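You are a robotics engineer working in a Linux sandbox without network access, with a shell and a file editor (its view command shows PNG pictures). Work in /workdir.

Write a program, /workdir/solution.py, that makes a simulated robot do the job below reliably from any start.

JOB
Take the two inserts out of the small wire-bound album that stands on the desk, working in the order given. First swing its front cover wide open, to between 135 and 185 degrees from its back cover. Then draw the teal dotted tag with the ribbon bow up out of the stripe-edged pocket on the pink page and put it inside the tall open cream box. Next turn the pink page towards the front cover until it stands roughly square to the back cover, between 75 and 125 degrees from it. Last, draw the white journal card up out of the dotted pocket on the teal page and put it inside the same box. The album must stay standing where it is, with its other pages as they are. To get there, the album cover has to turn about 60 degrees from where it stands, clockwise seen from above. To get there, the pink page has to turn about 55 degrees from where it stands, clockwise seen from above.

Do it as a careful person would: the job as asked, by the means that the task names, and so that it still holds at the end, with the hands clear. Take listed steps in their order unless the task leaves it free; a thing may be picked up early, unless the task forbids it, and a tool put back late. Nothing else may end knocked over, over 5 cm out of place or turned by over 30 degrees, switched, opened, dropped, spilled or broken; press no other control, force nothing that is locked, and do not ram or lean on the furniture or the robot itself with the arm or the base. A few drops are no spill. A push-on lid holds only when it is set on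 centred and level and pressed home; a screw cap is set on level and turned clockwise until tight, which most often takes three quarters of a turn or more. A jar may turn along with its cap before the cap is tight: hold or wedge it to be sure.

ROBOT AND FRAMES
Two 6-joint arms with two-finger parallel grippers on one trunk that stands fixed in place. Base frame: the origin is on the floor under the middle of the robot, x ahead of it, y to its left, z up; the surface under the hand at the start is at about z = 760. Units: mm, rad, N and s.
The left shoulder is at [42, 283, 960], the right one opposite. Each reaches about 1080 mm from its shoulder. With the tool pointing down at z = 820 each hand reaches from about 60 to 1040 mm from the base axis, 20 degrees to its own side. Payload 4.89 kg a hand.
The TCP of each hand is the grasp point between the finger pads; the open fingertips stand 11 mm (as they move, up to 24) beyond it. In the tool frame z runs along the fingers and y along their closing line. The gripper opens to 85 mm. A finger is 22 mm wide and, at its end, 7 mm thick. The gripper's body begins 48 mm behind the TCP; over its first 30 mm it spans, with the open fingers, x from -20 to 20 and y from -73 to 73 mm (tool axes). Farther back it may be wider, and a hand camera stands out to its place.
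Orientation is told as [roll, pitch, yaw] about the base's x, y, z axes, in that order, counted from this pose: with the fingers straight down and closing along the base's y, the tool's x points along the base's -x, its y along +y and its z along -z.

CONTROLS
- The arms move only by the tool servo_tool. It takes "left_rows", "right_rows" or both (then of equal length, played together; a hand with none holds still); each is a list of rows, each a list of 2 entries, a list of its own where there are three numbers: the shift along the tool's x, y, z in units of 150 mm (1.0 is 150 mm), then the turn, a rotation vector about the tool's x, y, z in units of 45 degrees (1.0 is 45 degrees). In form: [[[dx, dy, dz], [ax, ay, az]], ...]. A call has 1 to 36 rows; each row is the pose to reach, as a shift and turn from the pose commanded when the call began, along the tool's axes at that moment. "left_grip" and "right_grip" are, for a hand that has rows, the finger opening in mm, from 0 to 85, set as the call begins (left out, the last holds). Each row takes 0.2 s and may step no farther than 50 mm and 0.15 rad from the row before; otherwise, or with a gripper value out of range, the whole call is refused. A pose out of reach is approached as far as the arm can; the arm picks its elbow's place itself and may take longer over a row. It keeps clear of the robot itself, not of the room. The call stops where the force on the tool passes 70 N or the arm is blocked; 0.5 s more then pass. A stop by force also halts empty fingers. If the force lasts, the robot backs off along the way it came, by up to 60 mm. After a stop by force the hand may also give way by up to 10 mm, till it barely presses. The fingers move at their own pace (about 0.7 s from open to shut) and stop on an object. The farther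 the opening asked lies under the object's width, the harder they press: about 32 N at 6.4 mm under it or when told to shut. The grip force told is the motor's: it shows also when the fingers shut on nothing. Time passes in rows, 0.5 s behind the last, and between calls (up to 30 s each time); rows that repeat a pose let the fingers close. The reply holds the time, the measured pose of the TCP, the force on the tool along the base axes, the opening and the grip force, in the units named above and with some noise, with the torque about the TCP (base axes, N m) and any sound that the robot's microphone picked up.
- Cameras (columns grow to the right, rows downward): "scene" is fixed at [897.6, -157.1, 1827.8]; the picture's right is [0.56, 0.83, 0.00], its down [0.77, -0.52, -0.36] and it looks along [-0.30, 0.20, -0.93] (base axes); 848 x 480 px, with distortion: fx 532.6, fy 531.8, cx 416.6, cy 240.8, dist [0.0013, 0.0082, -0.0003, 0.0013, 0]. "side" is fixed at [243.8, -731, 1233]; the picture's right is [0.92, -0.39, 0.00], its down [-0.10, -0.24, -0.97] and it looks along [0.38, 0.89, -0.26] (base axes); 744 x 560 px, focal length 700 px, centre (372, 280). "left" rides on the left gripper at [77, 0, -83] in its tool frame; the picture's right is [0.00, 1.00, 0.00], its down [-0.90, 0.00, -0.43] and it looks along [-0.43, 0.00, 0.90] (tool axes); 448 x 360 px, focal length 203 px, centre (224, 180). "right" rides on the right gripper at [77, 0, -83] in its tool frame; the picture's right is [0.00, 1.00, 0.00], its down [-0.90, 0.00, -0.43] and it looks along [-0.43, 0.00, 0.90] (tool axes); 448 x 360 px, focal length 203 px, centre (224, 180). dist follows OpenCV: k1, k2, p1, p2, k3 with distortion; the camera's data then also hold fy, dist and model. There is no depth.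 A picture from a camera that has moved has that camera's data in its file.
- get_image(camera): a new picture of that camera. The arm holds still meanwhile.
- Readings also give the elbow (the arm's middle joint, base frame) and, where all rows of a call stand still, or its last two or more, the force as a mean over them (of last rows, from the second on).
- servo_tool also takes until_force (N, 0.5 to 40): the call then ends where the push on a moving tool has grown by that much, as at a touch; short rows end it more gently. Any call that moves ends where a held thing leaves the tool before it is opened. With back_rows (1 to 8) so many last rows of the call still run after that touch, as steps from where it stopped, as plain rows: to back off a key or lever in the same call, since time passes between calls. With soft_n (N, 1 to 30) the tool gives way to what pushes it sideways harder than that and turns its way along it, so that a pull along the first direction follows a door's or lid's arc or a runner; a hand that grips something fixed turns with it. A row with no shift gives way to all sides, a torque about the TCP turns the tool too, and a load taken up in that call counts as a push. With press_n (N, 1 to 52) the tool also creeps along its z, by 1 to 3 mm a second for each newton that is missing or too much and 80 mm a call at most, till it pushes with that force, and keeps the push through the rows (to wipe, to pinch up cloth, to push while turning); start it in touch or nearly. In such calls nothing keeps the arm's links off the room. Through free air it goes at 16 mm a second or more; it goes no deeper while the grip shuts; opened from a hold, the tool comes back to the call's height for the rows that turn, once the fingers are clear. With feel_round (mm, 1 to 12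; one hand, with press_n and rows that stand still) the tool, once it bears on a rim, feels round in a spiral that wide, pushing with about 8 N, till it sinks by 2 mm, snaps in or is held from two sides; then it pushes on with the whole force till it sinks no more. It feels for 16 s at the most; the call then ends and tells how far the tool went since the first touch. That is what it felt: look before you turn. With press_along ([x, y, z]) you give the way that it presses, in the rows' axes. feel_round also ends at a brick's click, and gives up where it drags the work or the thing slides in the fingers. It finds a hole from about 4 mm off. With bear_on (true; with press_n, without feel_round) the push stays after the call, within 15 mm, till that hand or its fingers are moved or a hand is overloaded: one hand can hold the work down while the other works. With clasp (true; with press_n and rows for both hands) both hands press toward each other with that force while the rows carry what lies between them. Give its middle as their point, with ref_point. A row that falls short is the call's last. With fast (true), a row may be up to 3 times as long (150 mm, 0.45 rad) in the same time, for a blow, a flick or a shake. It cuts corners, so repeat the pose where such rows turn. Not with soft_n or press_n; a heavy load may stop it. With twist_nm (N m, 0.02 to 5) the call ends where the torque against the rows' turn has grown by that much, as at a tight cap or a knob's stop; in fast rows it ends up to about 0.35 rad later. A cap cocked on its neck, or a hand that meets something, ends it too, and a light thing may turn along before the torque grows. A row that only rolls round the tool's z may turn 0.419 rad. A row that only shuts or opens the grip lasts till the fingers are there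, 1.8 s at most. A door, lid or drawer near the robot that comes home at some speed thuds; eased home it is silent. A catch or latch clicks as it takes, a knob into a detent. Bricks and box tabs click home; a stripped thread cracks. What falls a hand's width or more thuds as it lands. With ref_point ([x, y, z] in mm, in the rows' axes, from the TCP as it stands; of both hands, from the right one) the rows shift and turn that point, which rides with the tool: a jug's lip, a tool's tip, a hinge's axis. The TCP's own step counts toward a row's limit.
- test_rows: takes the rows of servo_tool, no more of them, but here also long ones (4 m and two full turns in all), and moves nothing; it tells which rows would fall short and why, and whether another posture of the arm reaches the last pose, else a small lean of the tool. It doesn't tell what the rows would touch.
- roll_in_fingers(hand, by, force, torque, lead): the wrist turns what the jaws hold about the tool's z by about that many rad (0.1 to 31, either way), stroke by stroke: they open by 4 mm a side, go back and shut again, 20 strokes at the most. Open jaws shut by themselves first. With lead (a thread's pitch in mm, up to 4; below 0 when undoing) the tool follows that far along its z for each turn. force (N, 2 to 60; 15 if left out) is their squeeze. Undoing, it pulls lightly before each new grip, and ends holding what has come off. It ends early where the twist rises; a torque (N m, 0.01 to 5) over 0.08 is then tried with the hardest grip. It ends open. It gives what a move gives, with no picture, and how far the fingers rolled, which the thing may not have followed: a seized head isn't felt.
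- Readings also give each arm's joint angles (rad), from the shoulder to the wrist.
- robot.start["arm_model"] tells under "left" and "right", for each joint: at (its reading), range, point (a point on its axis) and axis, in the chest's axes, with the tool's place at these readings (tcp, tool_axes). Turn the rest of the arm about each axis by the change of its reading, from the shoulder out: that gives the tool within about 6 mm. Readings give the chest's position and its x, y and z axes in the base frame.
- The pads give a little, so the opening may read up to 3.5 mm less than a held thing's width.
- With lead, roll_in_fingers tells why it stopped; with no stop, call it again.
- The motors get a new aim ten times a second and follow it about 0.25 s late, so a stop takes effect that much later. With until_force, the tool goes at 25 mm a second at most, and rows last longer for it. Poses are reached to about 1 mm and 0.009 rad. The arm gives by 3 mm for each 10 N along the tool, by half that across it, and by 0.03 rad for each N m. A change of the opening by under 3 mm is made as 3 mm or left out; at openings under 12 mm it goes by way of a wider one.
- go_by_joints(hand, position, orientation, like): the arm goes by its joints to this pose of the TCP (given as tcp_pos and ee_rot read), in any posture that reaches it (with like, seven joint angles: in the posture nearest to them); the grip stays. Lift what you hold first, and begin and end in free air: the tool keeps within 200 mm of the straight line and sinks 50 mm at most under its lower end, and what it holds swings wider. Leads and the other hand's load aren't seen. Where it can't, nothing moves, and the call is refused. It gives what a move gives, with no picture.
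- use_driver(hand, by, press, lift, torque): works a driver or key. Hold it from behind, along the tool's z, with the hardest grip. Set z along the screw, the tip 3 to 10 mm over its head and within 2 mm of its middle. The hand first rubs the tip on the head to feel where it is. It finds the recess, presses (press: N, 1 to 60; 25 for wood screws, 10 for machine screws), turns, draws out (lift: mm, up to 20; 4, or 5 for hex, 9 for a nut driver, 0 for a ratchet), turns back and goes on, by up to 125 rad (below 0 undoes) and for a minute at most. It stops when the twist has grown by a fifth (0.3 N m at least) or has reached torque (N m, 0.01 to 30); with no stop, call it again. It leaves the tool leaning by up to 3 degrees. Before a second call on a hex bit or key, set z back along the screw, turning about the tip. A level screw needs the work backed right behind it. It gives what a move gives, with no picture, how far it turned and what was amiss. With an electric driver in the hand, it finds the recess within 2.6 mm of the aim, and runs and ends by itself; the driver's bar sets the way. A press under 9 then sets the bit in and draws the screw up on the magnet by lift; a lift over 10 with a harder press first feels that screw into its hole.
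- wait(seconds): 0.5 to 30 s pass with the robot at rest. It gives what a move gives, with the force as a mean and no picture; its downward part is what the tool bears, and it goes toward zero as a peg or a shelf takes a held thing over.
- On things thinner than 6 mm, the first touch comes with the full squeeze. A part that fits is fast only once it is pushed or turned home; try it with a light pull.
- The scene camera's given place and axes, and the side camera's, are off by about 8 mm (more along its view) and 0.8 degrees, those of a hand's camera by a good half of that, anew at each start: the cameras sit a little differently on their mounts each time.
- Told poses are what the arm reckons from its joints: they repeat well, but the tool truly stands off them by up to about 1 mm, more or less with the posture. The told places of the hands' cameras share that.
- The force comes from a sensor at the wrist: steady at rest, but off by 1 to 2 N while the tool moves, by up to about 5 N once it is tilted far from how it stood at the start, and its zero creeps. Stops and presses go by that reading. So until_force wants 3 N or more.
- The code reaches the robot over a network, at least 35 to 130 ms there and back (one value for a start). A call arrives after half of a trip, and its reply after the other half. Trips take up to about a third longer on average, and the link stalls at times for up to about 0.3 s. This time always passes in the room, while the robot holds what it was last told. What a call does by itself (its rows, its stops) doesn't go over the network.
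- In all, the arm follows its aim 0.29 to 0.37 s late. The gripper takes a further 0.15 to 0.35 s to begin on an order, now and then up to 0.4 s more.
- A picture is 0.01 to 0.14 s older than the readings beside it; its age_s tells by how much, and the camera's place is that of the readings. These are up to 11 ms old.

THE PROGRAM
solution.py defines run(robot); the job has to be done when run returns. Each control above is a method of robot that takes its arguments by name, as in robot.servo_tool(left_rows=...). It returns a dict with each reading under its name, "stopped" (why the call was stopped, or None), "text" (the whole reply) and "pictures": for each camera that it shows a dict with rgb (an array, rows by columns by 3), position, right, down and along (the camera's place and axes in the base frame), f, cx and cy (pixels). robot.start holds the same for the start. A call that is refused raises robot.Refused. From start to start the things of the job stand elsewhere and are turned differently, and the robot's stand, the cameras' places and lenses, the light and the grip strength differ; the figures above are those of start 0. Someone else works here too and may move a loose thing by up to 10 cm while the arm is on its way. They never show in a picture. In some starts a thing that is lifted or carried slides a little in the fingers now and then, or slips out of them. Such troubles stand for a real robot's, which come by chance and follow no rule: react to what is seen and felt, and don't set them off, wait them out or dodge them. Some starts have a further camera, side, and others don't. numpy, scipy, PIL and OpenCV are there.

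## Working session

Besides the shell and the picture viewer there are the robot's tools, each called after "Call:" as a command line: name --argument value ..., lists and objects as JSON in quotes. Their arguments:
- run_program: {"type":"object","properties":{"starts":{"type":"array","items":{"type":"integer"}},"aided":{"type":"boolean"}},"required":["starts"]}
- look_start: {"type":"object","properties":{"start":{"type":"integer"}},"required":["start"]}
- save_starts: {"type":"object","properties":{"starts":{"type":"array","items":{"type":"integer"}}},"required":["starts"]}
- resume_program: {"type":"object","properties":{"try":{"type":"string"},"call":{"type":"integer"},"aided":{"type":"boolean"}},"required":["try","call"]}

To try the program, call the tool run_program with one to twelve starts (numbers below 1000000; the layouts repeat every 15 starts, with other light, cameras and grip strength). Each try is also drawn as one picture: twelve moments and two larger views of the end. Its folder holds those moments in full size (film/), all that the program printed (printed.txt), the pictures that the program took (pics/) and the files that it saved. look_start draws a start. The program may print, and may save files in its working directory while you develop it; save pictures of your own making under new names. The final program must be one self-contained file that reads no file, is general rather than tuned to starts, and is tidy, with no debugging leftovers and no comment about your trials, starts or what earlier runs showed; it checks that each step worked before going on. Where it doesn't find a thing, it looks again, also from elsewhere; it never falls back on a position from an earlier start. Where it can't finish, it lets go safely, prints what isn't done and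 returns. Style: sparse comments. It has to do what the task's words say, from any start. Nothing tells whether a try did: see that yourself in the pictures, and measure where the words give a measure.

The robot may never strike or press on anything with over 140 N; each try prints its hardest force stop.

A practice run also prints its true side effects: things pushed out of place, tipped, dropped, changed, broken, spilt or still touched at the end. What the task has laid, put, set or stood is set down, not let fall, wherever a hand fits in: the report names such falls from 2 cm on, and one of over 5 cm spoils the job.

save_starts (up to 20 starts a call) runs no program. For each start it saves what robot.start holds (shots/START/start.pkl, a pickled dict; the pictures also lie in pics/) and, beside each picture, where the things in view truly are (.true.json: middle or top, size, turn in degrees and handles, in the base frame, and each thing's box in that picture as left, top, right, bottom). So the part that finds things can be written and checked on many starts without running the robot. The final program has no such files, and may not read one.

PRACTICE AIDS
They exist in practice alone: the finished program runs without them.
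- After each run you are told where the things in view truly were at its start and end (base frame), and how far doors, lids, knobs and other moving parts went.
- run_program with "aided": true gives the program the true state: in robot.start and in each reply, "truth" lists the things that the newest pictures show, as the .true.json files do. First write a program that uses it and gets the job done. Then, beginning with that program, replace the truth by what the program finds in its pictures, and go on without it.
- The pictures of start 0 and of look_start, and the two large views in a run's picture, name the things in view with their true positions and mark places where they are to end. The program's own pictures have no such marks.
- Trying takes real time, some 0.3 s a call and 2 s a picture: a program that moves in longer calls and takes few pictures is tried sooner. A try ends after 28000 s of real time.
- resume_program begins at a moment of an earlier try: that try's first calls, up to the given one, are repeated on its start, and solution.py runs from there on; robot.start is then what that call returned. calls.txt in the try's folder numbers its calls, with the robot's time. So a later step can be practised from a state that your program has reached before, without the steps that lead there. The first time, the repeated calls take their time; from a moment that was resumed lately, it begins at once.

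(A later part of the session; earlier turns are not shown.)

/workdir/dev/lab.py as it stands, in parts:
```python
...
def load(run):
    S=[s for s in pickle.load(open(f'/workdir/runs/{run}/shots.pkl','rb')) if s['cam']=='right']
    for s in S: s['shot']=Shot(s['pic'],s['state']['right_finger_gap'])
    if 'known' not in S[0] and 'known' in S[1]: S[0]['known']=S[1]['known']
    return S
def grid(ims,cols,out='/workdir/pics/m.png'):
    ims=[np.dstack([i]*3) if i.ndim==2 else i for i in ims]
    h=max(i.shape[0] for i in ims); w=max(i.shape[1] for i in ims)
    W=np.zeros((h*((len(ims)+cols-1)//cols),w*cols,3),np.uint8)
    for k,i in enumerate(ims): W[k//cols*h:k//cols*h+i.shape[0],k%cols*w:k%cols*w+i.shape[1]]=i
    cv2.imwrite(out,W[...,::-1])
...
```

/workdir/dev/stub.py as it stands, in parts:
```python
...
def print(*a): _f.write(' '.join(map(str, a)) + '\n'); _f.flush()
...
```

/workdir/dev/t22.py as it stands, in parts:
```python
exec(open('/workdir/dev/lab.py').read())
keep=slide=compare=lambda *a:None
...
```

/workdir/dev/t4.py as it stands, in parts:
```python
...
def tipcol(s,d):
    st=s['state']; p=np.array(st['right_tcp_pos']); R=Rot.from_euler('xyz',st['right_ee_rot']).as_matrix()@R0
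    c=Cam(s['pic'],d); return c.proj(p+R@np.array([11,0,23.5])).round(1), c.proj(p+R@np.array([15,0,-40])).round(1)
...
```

Call:
run_program --starts '[135,137,138,139,141,142,143,144,145,148]' --aided true

```text
start 135: the program ran to its end; ended at 233 s after 116 calls; force stops 0; side effects: none; picture: runs/056_start135/film.png
truly, at the start (base frame, mm): album cover middle [826.0, 135.0, 822.0], turned to 100.0 degrees (shut 0.0, open 194.0); dotted tag middle [890.0, 81.0, 840.0], turned -125.0 degrees; photo box middle [521.0, -136.0, 848.0], turned 136.0 degrees; pink page middle [875.0, 56.0, 820.0], turned to 45.0 degrees (shut 0.0, open 186.0); journal card middle [937.0, 1.0, 848.0], turned -86.0 degrees
truly, at the end (base frame, mm): album cover middle [863.0, 209.0, 822.0], turned to 148.6 degrees (shut 0.0, open 194.0); dotted tag middle [481.0, -121.0, 766.0], turned 56.0 degrees; photo box middle [521.0, -136.0, 848.0], turned 136.0 degrees; pink page middle [872.0, 57.0, 820.0], turned to 47.0 degrees (shut 0.0, open 186.0); journal card middle [937.0, 1.0, 848.0], turned -86.0 degrees; scrapbook layout middle [1055.0, -85.0, 913.0], turned -90.0 degrees; teal page middle [937.0, 32.0, 823.0], turned to 6.5 degrees (shut 0.0, open 182.0); gold dotted page middle [945.0, 34.0, 826.0], turned to 2.9 degrees (shut 0.0, open 178.0); scrapbook album middle [944.0, 38.0, 822.0], turned -90.0 degrees; lid middle [996.0, -340.0, 856.0], turned -112.0 degrees; glue stick middle [1160.0, -60.0, 1231.0], turned -90.0 degrees; glue stick cap middle [1160.0, -60.0, 1271.0], turned -90.0 degrees; pencil middle [1150.0, 80.0, 1194.0], turned -84.0 degrees; white paint bottle middle [996.0, -340.0, 810.0], turned -112.0 degrees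; buttons drawer middle [1221.0, -152.0, 1109.0], slid to 0.0 (shut 0.0, open 240.0); lid middle [1012.0, -386.0, 856.0], turned -80.0 degrees
truly, parts that move: album cover turns from 0 (shut) to 194 (open) degrees: 100 at the start, 100 to 148.7 on the way, 148.6 at the end; pink page turns from 0 (shut) to 186 (open) degrees: 45 at the start, 44.9 to 47 on the way, 47 at the end; teal page turns from 0 (shut) to 182 (open) degrees: 6.8 at the start, 6.5 to 6.8 on the way, 6.5 at the end; gold dotted page turns from 0 (shut) to 178 (open) degrees: 3.2 at the start, 2.9 to 3.2 on the way, 2.9 at the end; clips drawer slides from 0 (shut) to 240 (open) mm: -0 at the start, -0 to -0 on the way, -0 at the end; gold drawer slides from 0 (shut) to 240 (open) mm: 0 at the start, 0 to 0 on the way, 0 at the end; twine drawer slides from 0 (shut) to 240 (open) mm: 0 at the start, 0 to 0 on the way, 0 at the end; brads drawer slides from 0 (shut) to 240 (open) mm: -0 at the start, -0 to -0 on the way, -0 at the end
drop after 329 of 495
Stopped because test over. Not done: turning the pink page; putting the journal card in the box; checking the leaves at the end.

start 137: the program ran to its end; ended at 236 s after 116 calls; force stops 0; side effects: none; picture: runs/056_start137/film.png
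truly, at the start (base frame, mm): album cover middle [826.0, 135.0, 822.0], turned to 100.0 degrees (shut 0.0, open 194.0); dotted tag middle [890.0, 81.0, 840.0], turned -125.0 degrees; photo box middle [518.0, -291.0, 848.0], turned 124.0 degrees; pink page middle [875.0, 56.0, 820.0], turned to 45.0 degrees (shut 0.0, open 186.0); journal card middle [937.0, 1.0, 848.0], turned -86.0 degrees
truly, at the end (base frame, mm): album cover middle [863.0, 209.0, 822.0], turned to 148.4 degrees (shut 0.0, open 194.0); dotted tag middle [562.0, -308.0, 766.0], turned -140.0 degrees; photo box middle [518.0, -291.0, 848.0], turned 124.0 degrees; pink page middle [872.0, 57.0, 820.0], turned to 46.5 degrees (shut 0.0, open 186.0); journal card middle [937.0, 1.0, 848.0], turned -86.0 degrees; scrapbook layout middle [1055.0, -85.0, 913.0], turned -90.0 degrees; teal page middle [937.0, 32.0, 823.0], turned to 6.5 degrees (shut 0.0, open 182.0); gold dotted page middle [946.0, 34.0, 826.0], turned to 2.8 degrees (shut 0.0, open 178.0); scrapbook album middle [944.0, 38.0, 822.0], turned -90.0 degrees; lid middle [996.0, -340.0, 856.0], turned -112.0 degrees; white paint bottle middle [996.0, -340.0, 810.0], turned -112.0 degrees; lid middle [1012.0, -386.0, 856.0], turned -80.0 degrees; brads drawer middle [1221.0, -152.0, 1009.0], slid to -0.0 (shut 0.0, open 240.0); gold drawer middle [1221.0, 11.0, 1109.0], slid to 0.0 (shut 0.0, open 240.0); blank chipboard tag middle [788.0, -390.0, 764.0], turned -87.0 degrees; clips drawer middle [1221.0, 11.0, 1009.0], slid to -0.0 (shut 0.0, open 240.0)
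truly, parts that move: album cover turns from 0 (shut) to 194 (open) degrees: 100 at the start, 100 to 148.6 on the way, 148.4 at the end; pink page turns from 0 (shut) to 186 (open) degrees: 45 at the start, 44.3 to 46.6 on the way, 46.5 at the end; teal page turns from 0 (shut) to 182 (open) degrees: 6.8 at the start, 6.5 to 6.8 on the way, 6.5 at the end; gold dotted page turns from 0 (shut) to 178 (open) degrees: 3.2 at the start, 2.8 to 3.2 on the way, 2.8 at the end; clips drawer slides from 0 (shut) to 240 (open) mm: -0 at the start, -0 to -0 on the way, -0 at the end; gold drawer slides from 0 (shut) to 240 (open) mm: 0 at the start, 0 to 0 on the way, 0 at the end; twine drawer slides from 0 (shut) to 240 (open) mm: 0 at the start, 0 to 0 on the way, 0 at the end; brads drawer slides from 0 (shut) to 240 (open) mm: -0 at the start, -0 to -0 on the way, -0 at the end
drop after 388 of 591
Stopped because test over. Not done: turning the pink page; putting the journal card in the box; checking the leaves at the end.

start 138: the program ran to its end; ended at 120 s after 67 calls; force stops 0; side effects: dotted tag was dropped, not set down; dotted tag was let fall 23 cm into its place; picture: runs/056_start138/film.png
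truly, at the start (base frame, mm): album cover middle [776.0, 135.0, 822.0], turned to 100.0 degrees (shut 0.0, open 194.0); dotted tag middle [840.0, 80.0, 840.0], turned -125.0 degrees; photo box middle [626.0, -67.0, 848.0], turned 155.0 degrees; pink page middle [825.0, 55.0, 820.0], turned to 45.0 degrees (shut 0.0, open 186.0); journal card middle [887.0, 1.0, 848.0], turned -86.0 degrees; lamp shade middle [900.0, 434.0, 1289.0], turned to 0.0 degrees (shut 0.0, open 360.0)
truly, at the end (base frame, mm): album cover middle [812.0, 209.0, 822.0], turned to 148.0 degrees (shut 0.0, open 194.0); dotted tag middle [691.0, 21.0, 761.0], turned -116.0 degrees; photo box middle [626.0, -67.0, 848.0], turned 155.0 degrees; pink page middle [823.0, 56.0, 820.0], turned to 46.2 degrees (shut 0.0, open 186.0); journal card middle [887.0, 1.0, 848.0], turned -86.0 degrees; lamp shade middle [900.0, 434.0, 1289.0], turned to 0.0 degrees (shut 0.0, open 360.0); metal table lamp middle [900.0, 434.0, 1081.0], turned -90.0 degrees
truly, parts that move: album cover turns from 0 (shut) to 194 (open) degrees: 100 at the start, 100 to 148 on the way, 148 at the end; pink page turns from 0 (shut) to 186 (open) degrees: 45 at the start, 44.9 to 46.5 on the way, 46.2 at the end; lamp shade turns from 0 (shut) to 360 (open) degrees: 0 at the start, 0 to 0 on the way, 0 at the end; teal page turns from 0 (shut) to 182 (open) degrees: 6.8 at the start, 6.5 to 6.8 on the way, 6.5 at the end; gold dotted page turns from 0 (shut) to 178 (open) degrees: 3.2 at the start, 3 to 3.2 on the way, 3 at the end; gold drawer slides from 0 (shut) to 240 (open) mm: 0 at the start, 0 to 0 on the way, 0 at the end; buttons drawer slides from 0 (shut) to 240 (open) mm: 0 at the start, 0 to 0 on the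 way, 0 at the end; clips drawer slides from 0 (shut) to 240 (open) mm: -0 at the start, -0 to -0 on the way, -0 at the end
drop after 207 of 337
Stopped because the fallen tag is out of reach. Not done: putting the tag in the box; turning the pink page; putting the journal card in the box; checking the leaves at the end.

start 139: the program ran to its end; ended at 576 s after 229 calls; force stops 0; side effects: none; picture: runs/056_start139/film.png
truly, at the start (base frame, mm): album cover middle [826.0, 85.0, 822.0], turned to 100.0 degrees (shut 0.0, open 194.0); dotted tag middle [890.0, 30.0, 840.0], turned -125.0 degrees; photo box middle [582.0, -358.0, 848.0], turned 38.0 degrees; pink page middle [875.0, 5.0, 820.0], turned to 45.0 degrees (shut 0.0, open 186.0); journal card middle [937.0, -49.0, 848.0], turned -86.0 degrees
truly, at the end (base frame, mm): album cover middle [864.0, 160.0, 822.0], turned to 149.4 degrees (shut 0.0, open 194.0); dotted tag middle [450.0, -210.0, 762.0], turned 15.0 degrees; photo box middle [578.0, -365.0, 848.0], turned 39.0 degrees; pink page middle [871.0, 7.0, 820.0], turned to 47.3 degrees (shut 0.0, open 186.0); journal card middle [937.0, -49.0, 848.0], turned -86.0 degrees
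truly, parts that move: album cover turns from 0 (shut) to 194 (open) degrees: 100 at the start, 100 to 149.4 on the way, 149.4 at the end; pink page turns from 0 (shut) to 186 (open) degrees: 45 at the start, 45 to 47.3 on the way, 47.3 at the end; teal page turns from 0 (shut) to 182 (open) degrees: 6.8 at the start, 6.6 to 6.8 on the way, 6.6 at the end; gold dotted page turns from 0 (shut) to 178 (open) degrees: 3.2 at the start, 3.1 to 3.2 on the way, 3.1 at the end; clips drawer slides from 0 (shut) to 240 (open) mm: -0 at the start, -0 to -0 on the way, -0 at the end; gold drawer slides from 0 (shut) to 240 (open) mm: 0 at the start, 0 to 0 on the way, 0 at the end; twine drawer slides from 0 (shut) to 240 (open) mm: 0 at the start, 0 to 0 on the way, 0 at the end; brads drawer slides from 0 (shut) to 240 (open) mm: -0 at the start, -0 to -0 on the way, -0 at the end
drop after 249 of 575
Stopped because the tag could not be taken off the desk. Not done: putting the tag in the box; turning the pink page; putting the journal card in the box; checking the leaves at the end.

start 141: the program ran to its end; ended at 292 s after 136 calls; force stops 0; side effects: none; picture: runs/056_start141/film.png
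truly, at the start (base frame, mm): album cover middle [826.0, 185.0, 822.0], turned to 100.0 degrees (shut 0.0, open 194.0); dotted tag middle [890.0, 131.0, 840.0], turned -125.0 degrees; photo box middle [574.0, -240.0, 848.0], turned -4.0 degrees; pink page middle [875.0, 106.0, 820.0], turned to 45.0 degrees (shut 0.0, open 186.0); journal card middle [937.0, 51.0, 848.0], turned -86.0 degrees
truly, at the end (base frame, mm): album cover middle [863.0, 260.0, 822.0], turned to 148.7 degrees (shut 0.0, open 194.0); dotted tag middle [581.0, -212.0, 827.0], turned 87.0 degrees; photo box middle [574.0, -240.0, 848.0], turned -4.0 degrees; pink page middle [873.0, 106.0, 820.0], turned to 46.2 degrees (shut 0.0, open 186.0); journal card middle [937.0, 51.0, 848.0], turned -86.0 degrees; scrapbook layout middle [1055.0, -35.0, 913.0], turned -90.0 degrees; teal page middle [937.0, 82.0, 823.0], turned to 6.5 degrees (shut 0.0, open 182.0); gold dotted page middle [945.0, 84.0, 826.0], turned to 2.9 degrees (shut 0.0, open 178.0); scrapbook album middle [944.0, 89.0, 822.0], turned -90.0 degrees; lid middle [996.0, -290.0, 856.0], turned -112.0 degrees; glue stick middle [1160.0, -10.0, 1231.0], turned -90.0 degrees; glue stick cap middle [1160.0, -10.0, 1271.0], turned -90.0 degrees; pencil middle [1150.0, 130.0, 1194.0], turned -84.0 degrees; white paint bottle middle [996.0, -290.0, 810.0], turned -112.0 degrees; lid middle [1012.0, -336.0, 856.0], turned -80.0 degrees; buttons drawer middle [1221.0, -102.0, 1109.0], slid to 0.0 (shut 0.0, open 240.0)
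truly, parts that move: album cover turns from 0 (shut) to 194 (open) degrees: 100 at the start, 100 to 148.7 on the way, 148.7 at the end; pink page turns from 0 (shut) to 186 (open) degrees: 45 at the start, 44.6 to 46.7 on the way, 46.2 at the end; teal page turns from 0 (shut) to 182 (open) degrees: 6.8 at the start, 6.5 to 6.8 on the way, 6.5 at the end; gold dotted page turns from 0 (shut) to 178 (open) degrees: 3.2 at the start, 2.9 to 3.2 on the way, 2.9 at the end; clips drawer slides from 0 (shut) to 240 (open) mm: -0 at the start, -0 to -0 on the way, -0 at the end; gold drawer slides from 0 (shut) to 240 (open) mm: 0 at the start, 0 to 0 on the way, 0 at the end; twine drawer slides from 0 (shut) to 240 (open) mm: 0 at the start, 0 to 0 on the way, 0 at the end; brads drawer slides from 0 (shut) to 240 (open) mm: -0 at the start, -0 to -0 on the way, -0 at the end
drop after 155 of 562
Stopped because test over. Not done: turning the pink page; putting the journal card in the box; checking the leaves at the end.

start 142: the program ran to its end; ended at 313 s after 134 calls; force stops 1, the hardest at 70 N; side effects: none; picture: runs/056_start142/film.png
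truly, at the start (base frame, mm): album cover middle [776.0, 135.0, 822.0], turned to 100.0 degrees (shut 0.0, open 194.0); dotted tag middle [840.0, 81.0, 840.0], turned -125.0 degrees; photo box middle [461.0, -75.0, 848.0], turned 89.0 degrees; pink page middle [825.0, 56.0, 820.0], turned to 45.0 degrees (shut 0.0, open 186.0); journal card middle [887.0, 1.0, 848.0], turned -86.0 degrees; lamp shade middle [900.0, 434.0, 1289.0], turned to 0.0 degrees (shut 0.0, open 360.0)
truly, at the end (base frame, mm): album cover middle [813.0, 210.0, 822.0], turned to 148.7 degrees (shut 0.0, open 194.0); dotted tag middle [398.0, -346.0, 762.0], turned 27.0 degrees; photo box middle [448.0, -79.0, 847.0], turned 95.0 degrees; pink page middle [821.0, 58.0, 820.0], turned to 47.8 degrees (shut 0.0, open 186.0); journal card middle [887.0, 1.0, 848.0], turned -86.0 degrees; lamp shade middle [900.0, 434.0, 1289.0], turned to 0.0 degrees (shut 0.0, open 360.0); metal table lamp middle [900.0, 434.0, 1081.0], turned -90.0 degrees
truly, parts that move: album cover turns from 0 (shut) to 194 (open) degrees: 100 at the start, 100 to 148.8 on the way, 148.7 at the end; pink page turns from 0 (shut) to 186 (open) degrees: 45 at the start, 44.9 to 47.9 on the way, 47.8 at the end; lamp shade turns from 0 (shut) to 360 (open) degrees: 0 at the start, 0 to 0 on the way, 0 at the end; teal page turns from 0 (shut) to 182 (open) degrees: 6.8 at the start, 6.6 to 6.8 on the way, 6.6 at the end; gold dotted page turns from 0 (shut) to 178 (open) degrees: 3.2 at the start, 3 to 3.2 on the way, 3 at the end; gold drawer slides from 0 (shut) to 240 (open) mm: 0 at the start, 0 to 0 on the way, 0 at the end; buttons drawer slides from 0 (shut) to 240 (open) mm: 0 at the start, 0 to 0 on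 the way, 0 at the end; clips drawer slides from 0 (shut) to 240 (open) mm: -0 at the start, -0 to -0 on the way, -0 at the end
drop after 271 of 479
Stopped because the right hand did not get where it was sent (stopped in row 12 (right hand): the force on the tool passed its limit at 70 N (the readings are from after the stop); the commanded pose is now the measured one). Not done: putting the tag in the box; turning the pink page; putting the journal card in the box; checking the leaves at the end.

start 143: the program ran to its end; ended at 131 s after 72 calls; force stops 0; side effects: dotted tag was dropped, not set down; dotted tag was let fall 21 cm into its place; picture: runs/056_start143/film.png
truly, at the start (base frame, mm): album cover middle [776.0, 185.0, 822.0], turned to 100.0 degrees (shut 0.0, open 194.0); dotted tag middle [840.0, 131.0, 840.0], turned -125.0 degrees; photo box middle [640.0, -17.0, 848.0], turned -49.0 degrees; pink page middle [825.0, 106.0, 820.0], turned to 45.0 degrees (shut 0.0, open 186.0); journal card middle [887.0, 51.0, 848.0], turned -86.0 degrees
truly, at the end (base frame, mm): album cover middle [813.0, 259.0, 822.0], turned to 148.3 degrees (shut 0.0, open 194.0); dotted tag middle [834.0, 144.0, 831.0], turned -122.0 degrees; photo box middle [640.0, -17.0, 848.0], turned -49.0 degrees; pink page middle [827.0, 104.0, 820.0], turned to 43.3 degrees (shut 0.0, open 186.0); journal card middle [887.0, 51.0, 848.0], turned -86.0 degrees; scrapbook layout middle [1005.0, -35.0, 913.0], turned -90.0 degrees; lid middle [946.0, -290.0, 856.0], turned -112.0 degrees; teal page middle [887.0, 82.0, 823.0], turned to 6.5 degrees (shut 0.0, open 182.0); gold dotted page middle [896.0, 84.0, 826.0], turned to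 2.9 degrees (shut 0.0, open 178.0); blank chipboard tag middle [738.0, -340.0, 764.0], turned -87.0 degrees; lid middle [962.0, -336.0, 856.0], turned -80.0 degrees; white paint bottle middle [946.0, -290.0, 810.0], turned -112.0 degrees; scrapbook album middle [894.0, 89.0, 822.0], turned -90.0 degrees; lid middle [940.0, -382.0, 856.0], turned -59.0 degrees; teal paint bottle middle [962.0, -336.0, 810.0], turned -80.0 degrees; glue stick middle [1110.0, -10.0, 1231.0], turned -90.0 degrees
truly, parts that move: album cover turns from 0 (shut) to 194 (open) degrees: 100 at the start, 100 to 148.6 on the way, 148.3 at the end; pink page turns from 0 (shut) to 186 (open) degrees: 45 at the start, 43.3 to 45.5 on the way, 43.3 at the end; lamp shade turns from 0 (shut) to 360 (open) degrees: 0 at the start, 0 to 0 on the way, 0 at the end; teal page turns from 0 (shut) to 182 (open) degrees: 6.8 at the start, 6.5 to 6.8 on the way, 6.5 at the end; gold dotted page turns from 0 (shut) to 178 (open) degrees: 3.2 at the start, 2.9 to 3.2 on the way, 2.9 at the end; buttons drawer slides from 0 (shut) to 240 (open) mm: 0 at the start, 0 to 0 on the way, 0 at the end; gold drawer slides from 0 (shut) to 240 (open) mm: 0 at the start, 0 to 0 on the way, 0 at the end; clips drawer slides from 0 (shut) to 240 (open) mm: -0 at the start, -0 to -0 on the way, -0 at the end
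drop after 114 of 328
Stopped because the tag is not in the fingers, and it or the desk's edge is not to be seen. Not done: putting the tag in the box; turning the pink page; putting the journal card in the box; checking the leaves at the end.

start 144: the program ran to its end; ended at 348 s after 143 calls; force stops 0; side effects: none; picture: runs/056_start144/film.png
truly, at the start (base frame, mm): album cover middle [776.0, 85.0, 822.0], turned to 100.0 degrees (shut 0.0, open 194.0); dotted tag middle [840.0, 31.0, 840.0], turned -125.0 degrees; photo box middle [534.0, -546.0, 848.0], turned 120.0 degrees; pink page middle [825.0, 6.0, 820.0], turned to 45.0 degrees (shut 0.0, open 186.0); journal card middle [887.0, -49.0, 848.0], turned -86.0 degrees; lamp shade middle [900.0, 384.0, 1289.0], turned to 0.0 degrees (shut 0.0, open 360.0)
truly, at the end (base frame, mm): album cover middle [814.0, 160.0, 822.0], turned to 148.9 degrees (shut 0.0, open 194.0); dotted tag middle [402.0, -278.0, 760.0], turned -146.0 degrees; photo box middle [534.0, -546.0, 848.0], turned 120.0 degrees; pink page middle [822.0, 7.0, 820.0], turned to 46.8 degrees (shut 0.0, open 186.0); journal card middle [887.0, -49.0, 848.0], turned -86.0 degrees; lamp shade middle [900.0, 384.0, 1289.0], turned to 0.0 degrees (shut 0.0, open 360.0); metal table lamp middle [900.0, 384.0, 1081.0], turned -90.0 degrees
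truly, parts that move: album cover turns from 0 (shut) to 194 (open) degrees: 100 at the start, 100 to 149.1 on the way, 148.9 at the end; pink page turns from 0 (shut) to 186 (open) degrees: 45 at the start, 44.9 to 46.8 on the way, 46.8 at the end; lamp shade turns from 0 (shut) to 360 (open) degrees: 0 at the start, 0 to 0 on the way, 0 at the end; teal page turns from 0 (shut) to 182 (open) degrees: 6.8 at the start, 6.6 to 6.8 on the way, 6.6 at the end; gold dotted page turns from 0 (shut) to 178 (open) degrees: 3.2 at the start, 3 to 3.2 on the way, 3 at the end; gold drawer slides from 0 (shut) to 240 (open) mm: 0 at the start, 0 to 0 on the way, 0 at the end; clips drawer slides from 0 (shut) to 240 (open) mm: -0 at the start, -0 to -0 on the way, -0 at the end; twine drawer slides from 0 (shut) to 240 (open) mm: 0 at the start, 0 to 0 on the way, 0 at the end
drop after 359 of 734
Stopped because the right hand did not get where it was sent (out of reach). Not done: putting the tag in the box; turning the pink page; putting the journal card in the box; checking the leaves at the end.

start 145: the program ran to its end; ended at 605 s after 267 calls; force stops 0; side effects: none; picture: runs/056_start145/film.png
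truly, at the start (base frame, mm): album cover middle [876.0, 135.0, 822.0], turned to 100.0 degrees (shut 0.0, open 194.0); dotted tag middle [940.0, 81.0, 840.0], turned -125.0 degrees; photo box middle [557.0, -216.0, 848.0], turned 68.0 degrees; pink page middle [925.0, 56.0, 820.0], turned to 45.0 degrees (shut 0.0, open 186.0); journal card middle [987.0, 1.0, 848.0], turned -86.0 degrees
truly, at the end (base frame, mm): album cover middle [914.0, 210.0, 822.0], turned to 149.2 degrees (shut 0.0, open 194.0); dotted tag middle [549.0, 4.0, 761.0], turned 26.0 degrees; photo box middle [557.0, -216.0, 848.0], turned 68.0 degrees; pink page middle [922.0, 57.0, 820.0], turned to 46.5 degrees (shut 0.0, open 186.0); journal card middle [988.0, 1.0, 848.0], turned -86.0 degrees
truly, parts that move: album cover turns from 0 (shut) to 194 (open) degrees: 100 at the start, 100 to 149.3 on the way, 149.2 at the end; pink page turns from 0 (shut) to 186 (open) degrees: 45 at the start, 44.8 to 46.9 on the way, 46.5 at the end; teal page turns from 0 (shut) to 182 (open) degrees: 6.8 at the start, 6.3 to 6.8 on the way, 6.3 at the end; gold dotted page turns from 0 (shut) to 178 (open) degrees: 3.2 at the start, 2.8 to 3.2 on the way, 2.8 at the end; clips drawer slides from 0 (shut) to 240 (open) mm: -0 at the start, -0 to -0 on the way, -0 at the end; gold drawer slides from 0 (shut) to 240 (open) mm: 0 at the start, 0 to 0 on the way, 0 at the end; twine drawer slides from 0 (shut) to 240 (open) mm: 0 at the start, 0 to 0 on the way, 0 at the end; brads drawer slides from 0 (shut) to 240 (open) mm: -0 at the start, -0 to -0 on the way, -0 at the end
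drop after 248 of 559
Stopped because the tag could not be taken off the desk. Not done: putting the tag in the box; turning the pink page; putting the journal card in the box; checking the leaves at the end.

start 148: the program ran to its end; ended at 480 s after 191 calls; force stops 0; side effects: none; picture: runs/056_start148/film.png
truly, at the start (base frame, mm): album cover middle [876.0, 135.0, 822.0], turned to 100.0 degrees (shut 0.0, open 194.0); dotted tag middle [940.0, 81.0, 840.0], turned -125.0 degrees; photo box middle [563.0, -116.0, 848.0], turned 82.0 degrees; pink page middle [925.0, 56.0, 820.0], turned to 45.0 degrees (shut 0.0, open 186.0); journal card middle [987.0, 1.0, 848.0], turned -86.0 degrees
truly, at the end (base frame, mm): album cover middle [912.0, 209.0, 822.0], turned to 148.0 degrees (shut 0.0, open 194.0); dotted tag middle [535.0, -75.0, 765.0], turned 171.0 degrees; photo box middle [545.0, -112.0, 845.0], turned 92.0 degrees; pink page middle [921.0, 58.0, 820.0], turned to 47.3 degrees (shut 0.0, open 186.0); journal card middle [987.0, 1.0, 848.0], turned -86.0 degrees; scrapbook layout middle [1105.0, -85.0, 913.0], turned -90.0 degrees; teal page middle [987.0, 32.0, 823.0], turned to 6.5 degrees (shut 0.0, open 182.0); gold dotted page middle [995.0, 34.0, 826.0], turned to 3.0 degrees (shut 0.0, open 178.0); scrapbook album middle [994.0, 39.0, 822.0], turned -90.0 degrees; lid middle [1046.0, -340.0, 856.0], turned -112.0 degrees; white paint bottle middle [1046.0, -340.0, 810.0], turned -112.0 degrees; lid middle [1062.0, -386.0, 856.0], turned -80.0 degrees; pencil middle [1200.0, 80.0, 1194.0], turned -84.0 degrees
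truly, parts that move: album cover turns from 0 (shut) to 194 (open) degrees: 100 at the start, 100 to 148.1 on the way, 148 at the end; pink page turns from 0 (shut) to 186 (open) degrees: 45 at the start, 45 to 47.3 on the way, 47.3 at the end; teal page turns from 0 (shut) to 182 (open) degrees: 6.8 at the start, 6.5 to 6.8 on the way, 6.5 at the end; gold dotted page turns from 0 (shut) to 178 (open) degrees: 3.2 at the start, 3 to 3.2 on the way, 3 at the end; clips drawer slides from 0 (shut) to 240 (open) mm: -0 at the start, -0 to -0 on the way, -0 at the end; gold drawer slides from 0 (shut) to 240 (open) mm: 0 at the start, 0 to 0 on the way, 0 at the end; twine drawer slides from 0 (shut) to 240 (open) mm: 0 at the start, 0 to 0 on the way, 0 at the end; brads drawer slides from 0 (shut) to 240 (open) mm: -0 at the start, -0 to -0 on the way, -0 at the end
drop after 389 of 495
Stopped because test over. Not done: turning the pink page; putting the journal card in the box; checking the leaves at the end.
```

```bash
cd /workdir; cp dev/good_040.py solution.py; for s in 139 145; do echo == $s; sed -n '/slide tag check/,$p' runs/056_start$s/log.txt | grep -v '^rect\|boxerr' | sed 's/array//g; s/np.float64//g' | cut -c1-170 | head -42; done
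```

```text
== 139
   slide tag check t 95.3 [-256.  -37.  269.] foot 758.0 tilt 89 z 1119.3 gap 0.0 [1.6, 2.1, 1.0] 
edge [ 440. -130.] 0.0 0.48
   near [ 814. -137.] found (([ 762., -212.]), (77.0)) true [759.0, -224.0, 761.0] -12.0 89 box [ 583. -359.] t 117.4
miss [-81.7  82.1] turn 41.0
drag [ 761.7 -212.1] -103.0 to [ 680. -130.] turn 41.0 gap 75.0 lean -1.0
   near [ 680. -130.] found (([ 693., -136.]), (107.0)) true [696.0, -147.0, 761.0] 18.0 89 box [ 582. -356.] t 145.2
miss [-197.8   29.7] turn 11.0
drag [ 693. -136.] -73.0 to [ 495. -106.] turn 11.0 gap 75.0 lean -1.0
   near [ 495. -106.] found (([ 562., -200.]), (164.0)) true [572.0, -204.0, 761.0] 74.0 89 box [ 583. -357.] t 176.5
miss [-109.2   40.3] turn -46.0
drag [ 562.21272943 -200.33190941] -16.0 to [ 453. -160.] turn 0 gap 0 lean -1.0
   near [ 453. -160.] found (([ 453., -160.]), (164.5)) true [463.0, -164.0, 760.0] 74.0 89 box [ 579. -365.] t 202.9
miss [0. 0.] turn -46.5
drag [ 453. -160.] -15.5 to [ 453. -160.] turn -46.5 gap 75.0 lean -1.0
   near [ 453. -160.] found (([ 450., -160.]), (142.0)) true [458.0, -167.0, 761.0] 52.0 88 box [ 579. -365.] t 232.0
miss [3. 0.] turn -24.0
drag [ 450. -160.] -38.0 to [ 453. -160.] turn -24.0 gap 75.0 lean -1.0
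   near [ 453. -160.] found (([ 448., -161.]), (135.5)) true [456.0, -169.0, 761.0] 46.0 88 box [ 579. -364.] t 260.7
miss [5. 1.] turn -17.5
drag [ 448. -161.] -44.5 to [ 453. -160.] turn -17.5 gap 75.0 lean -1.0
   near [ 453. -160.] found (([ 447., -161.]), (132.5)) true [454.0, -170.0, 761.0] 42.0 88 box [ 579. -364.] t 289.1
miss [6. 1.] turn -14.5
drag [ 447. -161.] -47.5 to [ 453. -160.] turn -14.5 gap 75.0 lean -1.0
   near [ 453. -160.] found (([ 447., -163.]), (130.5)) true [454.0, -171.0, 761.0] 40.0 88 box [ 579. -364.] t 317.6
miss [6. 3.] turn -12.5
drag [ 447. -163.] -49.5 to [ 453. -160.] turn -12.5 gap 75.0 lean -1.0
   near [ 453. -160.] found (([ 447., -162.]), (129.0)) true [453.0, -171.0, 761.0] 38.0 88 box [ 579. -364.] t 345.9
miss [6. 2.] turn -11.0
drag [ 447. -162.] -51.0 to [ 453. -160.] turn -11.0 gap 75.0 lean -1.0
   near [ 453. -160.] found (([ 447., -161.]), (126.5)) true [453.0, -171.0, 761.0] 36.0 88 box [ 579. -364.] t 374.1
miss [6. 1.] turn -8.5
drag [ 447. -161.] -53.5 to [ 453. -160.] turn -8.5 gap 75.0 lean -1.0
   near [ 453. -160.] found (([ 448., -161.]), (125.5)) true [454.0, -171.0, 761.0] 35.0 88 box [ 579. -364.] t 402.1
miss [5. 1.] turn -7.5
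   slide tag ledge t 421.4 [-20. -15.  60.] foot 760.0 tilt 90 z 766.5 gap 8.0 [-0.8, -2.0, 9.7] 
   slide tag raised t 426.7 [-21.   1.  63.] foot 953.0 tilt 108 z 996.7 gap 1.5 [-0.5, -2.4, 3.3] 
   near [ 453. -160.] found (([ 513., -247.]), (95.5)) true [511.0, -236.0, 762.0] 5.0 90 box [ 579. -364.] t 435.3
miss [-60.  27.] turn 22.5
drag [ 513. -247.] -84.5 to [ 453. -220.] turn 0 gap 0 lean -0.87
   near [ 453. -220.] found (([ 453., -219.]), (94.5)) true [452.0, -209.0, 762.0] 5.0 90 box [ 579. -364.] t 462.9
miss [ 0. -1.] turn 23.5
drag [ 453. -219.] -85.5 to [ 453. -220.] turn 23.5 gap 75.0 lean -1.0
== 145
   slide tag check t 112.4 [-230.  -38.  292.] foot 758.0 tilt 89 z 1117.5 gap 0.0 [-0.8, 0.8, -0.2] 
edge [ 488. -130.] -0.25 0.35
   near [812. -87.] found (([ 790., -188.]), (93.0)) true [792.0, -198.0, 761.0] 3.0 89 box [ 556. -217.] t 133.3
miss [-42.2 137.1] turn 24.75
drag [ 789.9 -188.4] -87.0 to [748. -51.] turn 24.75 gap 75.0 lean -1.0
   near [748. -51.] found (([ 788., -140.]), (102.0)) true [791.0, -151.0, 761.0] 11.0 89 box [ 556. -217.] t 162.4
miss [-60.4  88.8] turn 15.75
drag [ 788.34658973 -140.13522196] -78.0 to [728. -51.] turn 0 gap 0 lean -1.0
   near [728. -51.] found (([ 763., -105.]), (101.0)) true [767.0, -115.0, 761.0] 11.0 89 box [ 555. -217.] t 189.0
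miss [-55.2  73.8] turn 16.75
drag [ 763.34678012 -105.04795577] -79.0 to [708. -31.] turn 0 gap 0 lean -1.0
   near [708. -31.] found (([746., -82.]), (101.0)) true [749.0, -92.0, 761.0] 11.0 89 box [ 555. -217.] t 215.6
miss [-38.2  50.8] turn 16.75
drag [746.43423669 -81.96087997] -79.0 to [708. -31.] turn 16.75 gap 75.0 lean -1.0
   near [708. -31.] found (([744., -78.]), (101.0)) true [747.0, -88.0, 761.0] 11.0 89 box [ 556. -217.] t 243.5
miss [-168.1  108.4] turn 16.75
drag [744.43423669 -77.96087997] -79.0 to [577.  31.] turn 16.75 gap 75.0 lean -1.0
   near [577.  31.] found (([723., -63.]), (100.5)) true [726.0, -73.0, 761.0] 11.0 89 box [ 556. -217.] t 287.9
miss [-173.6   99.4] turn 17.25
drag [722.82937952 -62.83429359] -79.5 to [550.  37.] turn 17.25 gap 75.0 lean -1.0
   near [550.  37.] found (([691., -45.]), (103.5)) true [694.0, -54.0, 761.0] 14.0 89 box [ 555. -216.] t 318.9
miss [-179.2   88.8] turn 14.25
drag [690.69002795 -44.72053362] -76.5 to [512.  45.] turn 14.25 gap 75.0 lean -1.0
   near [512.  45.] found (([656., -26.]), (106.0)) true [660.0, -36.0, 761.0] 16.0 89 box [ 556. -217.] t 347.4
miss [-154.4   75.4] turn 11.75
drag [655.88406327 -26.11904369] -74.0 to [502.  50.] turn 11.75 gap 75.0 lean -1.0
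   near [502.  50.] found (([627., -12.]), (107.0)) true [631.0, -22.0, 761.0] 18.0 89 box [ 556. -217.] t 377.2
miss [-125.3   46.5] turn 10.75
drag [626.78527192 -12.05843649] -73.0 to [502.  35.] turn 10.75 gap 75.0 lean -1.0
   near [502.  35.] found (([612.,  -6.]), (109.0)) true [616.0, -16.0, 761.0] 20.0 89 box [ 556. -217.] t 405.9
miss [-110.2   40.5] turn 8.75
drag [611.71982228  -6.0582937 ] -71.0 to [502.  35.] turn 8.75 gap 75.0 lean -1.0
   near [502.  35.] found (([603.,  -3.]), (110.0)) true [607.0, -13.0, 761.0] 20.0 89 box [ 556. -217.] t 435.2
miss [-101.2   37.6] turn 7.75
drag [602.71982228  -3.0582937 ] -70.0 to [502.  35.] turn 7.75 gap 75.0 lean -1.0
   near [502.  35.] found (([599.,  -1.]), (110.0)) true [603.0, -11.0, 761.0] 20.0 89 box [ 556. -217.] t 463.4
miss [-97.2  35.6] turn 7.75
drag [598.71982228  -1.0582937 ] -70.0 to [502.  35.] turn 7.75 gap 75.0 lean -1.0
   near [502.  35.] found (([580.,   7.]), (111.5)) true [584.0, -3.0, 761.0] 22.0 89 box [ 556. -217.] t 491.4
miss [-78.1  27.7] turn 6.25
drag [579.71982228   6.9417063 ] -68.5 to [502.  35.] turn 6.25 gap 75.0 lean -1.0
   near [502.  35.] found (([577.,   9.]), (112.5)) true [582.0, -1.0, 761.0] 22.0 89 box [ 556. -217.] t 520.0
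```

```bash
cd /workdir; for s in 142 144 148 138; do echo == $s; sed -n '/slide tag check/,$p' runs/056_start$s/log.txt | grep -v '^rect\|boxerr\|^miss' | sed 's/array//g; s/np.float64//g' | cut -c1-200 | head -36; done
```

```text
== 142
   slide tag check t 99.0 [-139.   99.  318.] foot 760.0 tilt 90 z 1117.1 gap 0.0 [-0.1, -0.9, -0.3] 
edge [ 391. -130.] -0.25 0.37
   near [664. -35.] found (([712.,  -7.]), (49.0)) true [720.0, 0.0, 762.0] -41.0 90 box [462. -75.] t 119.7
drag [712.5  -7. ] -131.0 to [ 640. -194.] turn 0 gap 0 lean -0.97
   near [ 640. -194.] found (([ 653., -178.]), (48.5)) true [660.0, -170.0, 762.0] -41.0 90 box [462. -75.] t 151.2
drag [ 653.34085977 -177.52897491] -131.5 to [ 610. -271.] turn 69.25 gap 75.0 lean -1.0
   near [ 610. -271.] found (([ 600., -249.]), (91.5)) true [600.0, -239.0, 762.0] 2.0 90 box [462. -75.] t 178.7
drag [ 600.38704246 -248.95859534] -88.5 to [ 590. -271.] turn 26.25 gap 75.0 lean -1.0
   near [ 590. -271.] found (([ 591., -270.]), (115.0)) true [586.0, -260.0, 762.0] 24.0 90 box [461. -75.] t 205.7
drag [ 591.38723284 -269.87132916] -65.0 to [ 409. -352.] turn 2.75 gap 75.0 lean -1.0
   near [ 409. -352.] found (([ 434., -343.]), (113.5)) true [429.0, -334.0, 762.0] 24.0 90 box [461. -75.] t 236.4
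drag [ 434.1542638  -343.27973283] -66.5 to [ 403. -355.] turn 4.25 gap 75.0 lean -1.0
   near [ 403. -355.] found (([ 410., -352.]), (118.0)) true [405.0, -343.0, 762.0] 27.0 90 box [462. -75.] t 268.3
drag [ 410.01813166 -352.05458118] -62.0 to [ 403. -355.] turn -0.25 gap 75.0 lean -1.0
   near [ 403. -355.] found (([ 404., -354.]), (118.0)) true [398.0, -346.0, 762.0] 27.0 90 box [462. -75.] t 300.1
STOP right ['follow', 'move', 'go'] 307.5 [ 381.9 -231.5  951.1] [-0.1, 2.3, 2.9] stopped in row 12 (right hand): the force on the tool passed its limit at 70 N (the readings are from after the stop);
== 144
   slide tag check t 125.8 [-242. -106.  257.] foot 758.0 tilt 89 z 1118.3 gap 0.0 [0.5, -0.6, -0.3] 
edge [ 390. -130.] 0.0 0.38
   near [ 670. -219.] found (([ 598., -254.]), (25.0)) true [588.0, -259.0, 761.0] -65.0 89 box [ 533. -546.] t 148.9
drag [ 597.9 -254.2] 25.0 to [ 403. -250.] turn -87.0 gap 75.0 lean -1.0
   near [ 403. -250.] found (([ 436., -272.]), (177.0)) true [425.0, -272.0, 760.0] -93.0 90 box [ 535. -546.] t 179.6
drag [ 436. -272.] -3.0 to [ 403. -265.] turn -59.0 gap 75.0 lean -1.0
   near [ 403. -265.] found (([ 422., -279.]), (152.0)) true [412.0, -274.0, 760.0] -119.0 90 box [ 534. -546.] t 210.1
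drag [ 422. -279.] -28.0 to [ 403. -280.] turn -34.0 gap 75.0 lean -1.0
   near [ 403. -280.] found (([ 418., -283.]), (136.5)) true [410.0, -276.0, 760.0] -133.0 90 box [ 534. -546.] t 239.9
drag [ 418. -283.] -43.5 to [ 403. -280.] turn -18.5 gap 75.0 lean -1.0
   near [ 403. -280.] found (([ 410., -285.]), (126.0)) true [403.0, -277.0, 760.0] -144.0 90 box [ 534. -545.] t 270.4
drag [ 410. -285.] -54.0 to [ 403. -280.] turn -8.0 gap 75.0 lean -1.0
   near [ 403. -280.] found (([ 409., -286.]), (124.5)) true [402.0, -278.0, 760.0] -145.0 90 box [ 535. -547.] t 301.3
drag [ 409. -286.] -55.5 to [ 403. -280.] turn -6.5 gap 75.0 lean -1.0
   near [ 403. -280.] found (([ 408., -286.]), (124.0)) true [402.0, -278.0, 760.0] -146.0 90 box [ 535. -547.] t 333.2
== 148
   slide tag check t 104.9 [-265.   69.  249.] foot 760.0 tilt 90 z 1114.9 gap 0.0 [0.7, 0.9, -0.6] 
edge [ 490. -130.] 0.0 0.35
   near [ 685. -140.] found (([ 779., -106.]), (5.0)) true [790.0, -104.0, 762.0] -85.0 90 box [ 564. -116.] t 125.1
drag [ 778.9 -106.5] 5.0 to [ 715. -296.] turn -67.0 gap 75.0 lean -1.0
   near [ 715. -296.] found (([ 734., -270.]), (138.5)) true [742.0, -276.0, 762.0] -131.0 90 box [ 564. -117.] t 155.2
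drag [ 733.7614913  -269.93666937] -41.5 to [ 710. -310.] turn -20.5 gap 75.0 lean -1.0
   near [ 710. -310.] found (([ 722., -291.]), (138.0)) true [730.0, -297.0, 762.0] -132.0 90 box [ 563. -117.] t 187.0
drag [ 722. -291.] -42.0 to [ 553. -398.] turn -20.0 gap 75.0 lean -1.0
   near [ 553. -398.] found (([ 568., -389.]), (124.5)) true [574.0, -398.0, 762.0] -146.0 90 box [ 563. -117.] t 218.5
drag [ 568.14082458 -389.17545837] -55.5 to [ 503. -430.] turn -6.5 gap 75.0 lean -1.0
   near [ 503. -430.] found (([ 503., -431.]), (118.5)) true [508.0, -439.0, 762.0] -151.0 90 box [ 563. -117.] t 251.6
   slide tag ledge t 272.6 [-26. -13.  59.] foot 759.0 tilt 92 z 767.8 gap 6.8 [-2.0, 0.6, 6.3] 
   slide tag raised t 277.8 [-25.  -1.  61.] foot 955.0 tilt 108 z 995.9 gap 1.5 [-2.2, 1.3, -2.5] 
   near [ 503. -430.] found (([ 536., -483.]), (73.0)) true [539.0, -472.0, 761.0] 163.0 89 box [ 564. -117.] t 285.9
drag [ 536. -483.] -107.0 to [ 503. -430.] turn 45.0 gap 75.0 lean -1.0
   near [ 503. -430.] found (([ 515., -439.]), (99.0)) true [513.0, -427.0, 761.0] -170.0 89 box [ 551. -112.] t 315.6
drag [ 515. -439.] -81.0 to [ 503. -430.] turn 19.0 gap 75.0 lean -1.0
   near [ 503. -430.] found (([ 510., -433.]), (106.0)) true [506.0, -422.0, 761.0] -164.0 89 box [ 550. -112.] t 349.3
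drag [ 510. -433.] -74.0 to [ 503. -430.] turn 12.0 gap 75.0 lean -1.0
   near [ 503. -430.] found (([ 505., -434.]), (107.5)) true [502.0, -422.0, 761.0] -162.0 89 box [ 550. -112.] t 381.2
drag [ 505. -434.] -72.5 to [ 503. -430.] turn 10.5 gap 75.0 lean -1.0
   near [ 503. -430.] found (([ 503., -432.]), (111.0)) true [499.0, -421.0, 761.0] -159.0 89 box [ 550. -112.] t 413.4
   slide tag ledge t 432.7 [-21.  -6.  40.] foot 758.0 tilt 85 z 769.9 gap 10.4 [-0.2, -1.4, 12.2] 
   slide tag raised t 438.0 [-22.   1.  40.] foot 960.0 tilt 71 z 996.8 gap 2.9 [-2.2, 1.4, -2.6] 
room 8.7 roll 0.32
room 8.7 roll 0.27
floor 10.2 [-0.2 -0.2  0.3]
floor 10.1 [-0.5 -0.2  2.7]
   slide tag check t 463.8 [-22.   1.  40.] foot 764.0 tilt 18 z 881.3 gap 2.9 [0.1, 0.8, 2.3] 
rough [976. 129.] [0.39 0.53 0.55 0.53]
fine [0.59 0.57 0.67 0.49 0.55]
   album t 476.8 [976.5 129.3] 280.5 [  6.5  47.3 148.3   2.7]
   alberr [-0.5 -0.7] [0.  0.3 0.3 0.3] lat [-0.5 -0.3]
== 138
   slide tag check t 93.3 [-188.  -77.  300.] foot 758.0 tilt 89 z 1117.4 gap 0.0 [1.2, -0.1, 0.4] 
edge [ 388. -130.] 0.0 0.32
   near [742. -16.] found (([699.,  14.]), (154.5)) true [691.0, 21.0, 761.0] -116.0 89 box [626. -67.] t 116.6
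```

```bash
cd /workdir; awk '$0 ~ /t *= *1[4-8][0-9]\./ || $0 ~ / 1[4-8][0-9]\.[0-9] s/' runs/056_start139/calls.txt | cut -c1-260 | head -30; echo; tail -8 runs/056_start144/calls.txt | cut -c1-400; tail -3 runs/056_start144/log.txt
```

```text
72 142.8 s servo_tool
73 145.2 s servo_tool
74 145.2 s get_image
75 148.5 s servo_tool
76 148.5 s get_image
77 151.3 s servo_tool
78 154.3 s servo_tool
79 159.2 s servo_tool
80 167.7 s servo_tool
81 169.1 s servo_tool
82 171.6 s servo_tool
83 173.7 s servo_tool
84 173.8 s get_image
85 176.5 s servo_tool
86 176.5 s get_image
87 178.3 s servo_tool
88 178.4 s get_image
89 181.2 s servo_tool
90 184.2 s servo_tool
91 188.3 s servo_tool

136 333.2 s servo_tool
137 333.3 s get_image
138 337.1 s servo_tool
139 337.2 s get_image
140 341.9 s servo_tool
141 344.0 s servo_tool
142 346.1 s servo_tool
143 347.7 s servo_tool
rect 936.0 [ 535. -547.] 120.0 0.33 0.37
   boxerr [ 1. -1.] 0.0 at [534.0, -546.0, 848.0]
miss [-5.  6.] turn -6.0
```

```bash
cd /workdir; cat > /tmp/v.py <<'E'
exec(open('/workdir/dev/lab.py').read())
S=load('056_start139')
ims=[]
for s in S:
    t=s['state']['t']
    if 135<t<212:
        im=s['shot'].rgb.copy(); k=s['known']; cv2.putText(im,f"{t} {s['tag']} {k['photo box']['centre'][:2]} {k['dotted tag']['centre'][:2]}",(3,14),0,0.4,(0,255,0)); ims.append(im)
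        print(t,s['tag'],s['state']['right_tcp_pos'],k['photo box']['centre'],k['photo box']['yaw'],k['dotted tag']['centre'])
grid(ims,3)
E
python /tmp/v.py
```

```text
145.2 look_down18 [690.1, -143.1, 1014.3] [582.0, -358.0, 848.0] 38.0 [696.0, -147.0, 761.0]
148.5 measure_box19 [618.2, -383.4, 1065.2] [582.0, -358.0, 848.0] 38.0 [696.0, -147.0, 761.0]
173.7 look_down20 [506.7, -115.8, 1015.1] [578.0, -365.0, 848.0] 39.0 [572.0, -204.0, 761.0]
176.5 look_down21 [570.7, -216.4, 1014.6] [578.0, -365.0, 848.0] 39.0 [572.0, -204.0, 761.0]
178.3 measure_box22 [619.7, -383.4, 1065.8] [578.0, -365.0, 848.0] 39.0 [572.0, -204.0, 761.0]
202.9 look_down23 [463.3, -173.5, 1014.2] [578.0, -365.0, 848.0] 39.0 [463.0, -164.0, 760.0]
206.2 measure_box24 [615.3, -392.6, 1065.7] [578.0, -365.0, 848.0] 39.0 [463.0, -164.0, 760.0]
```

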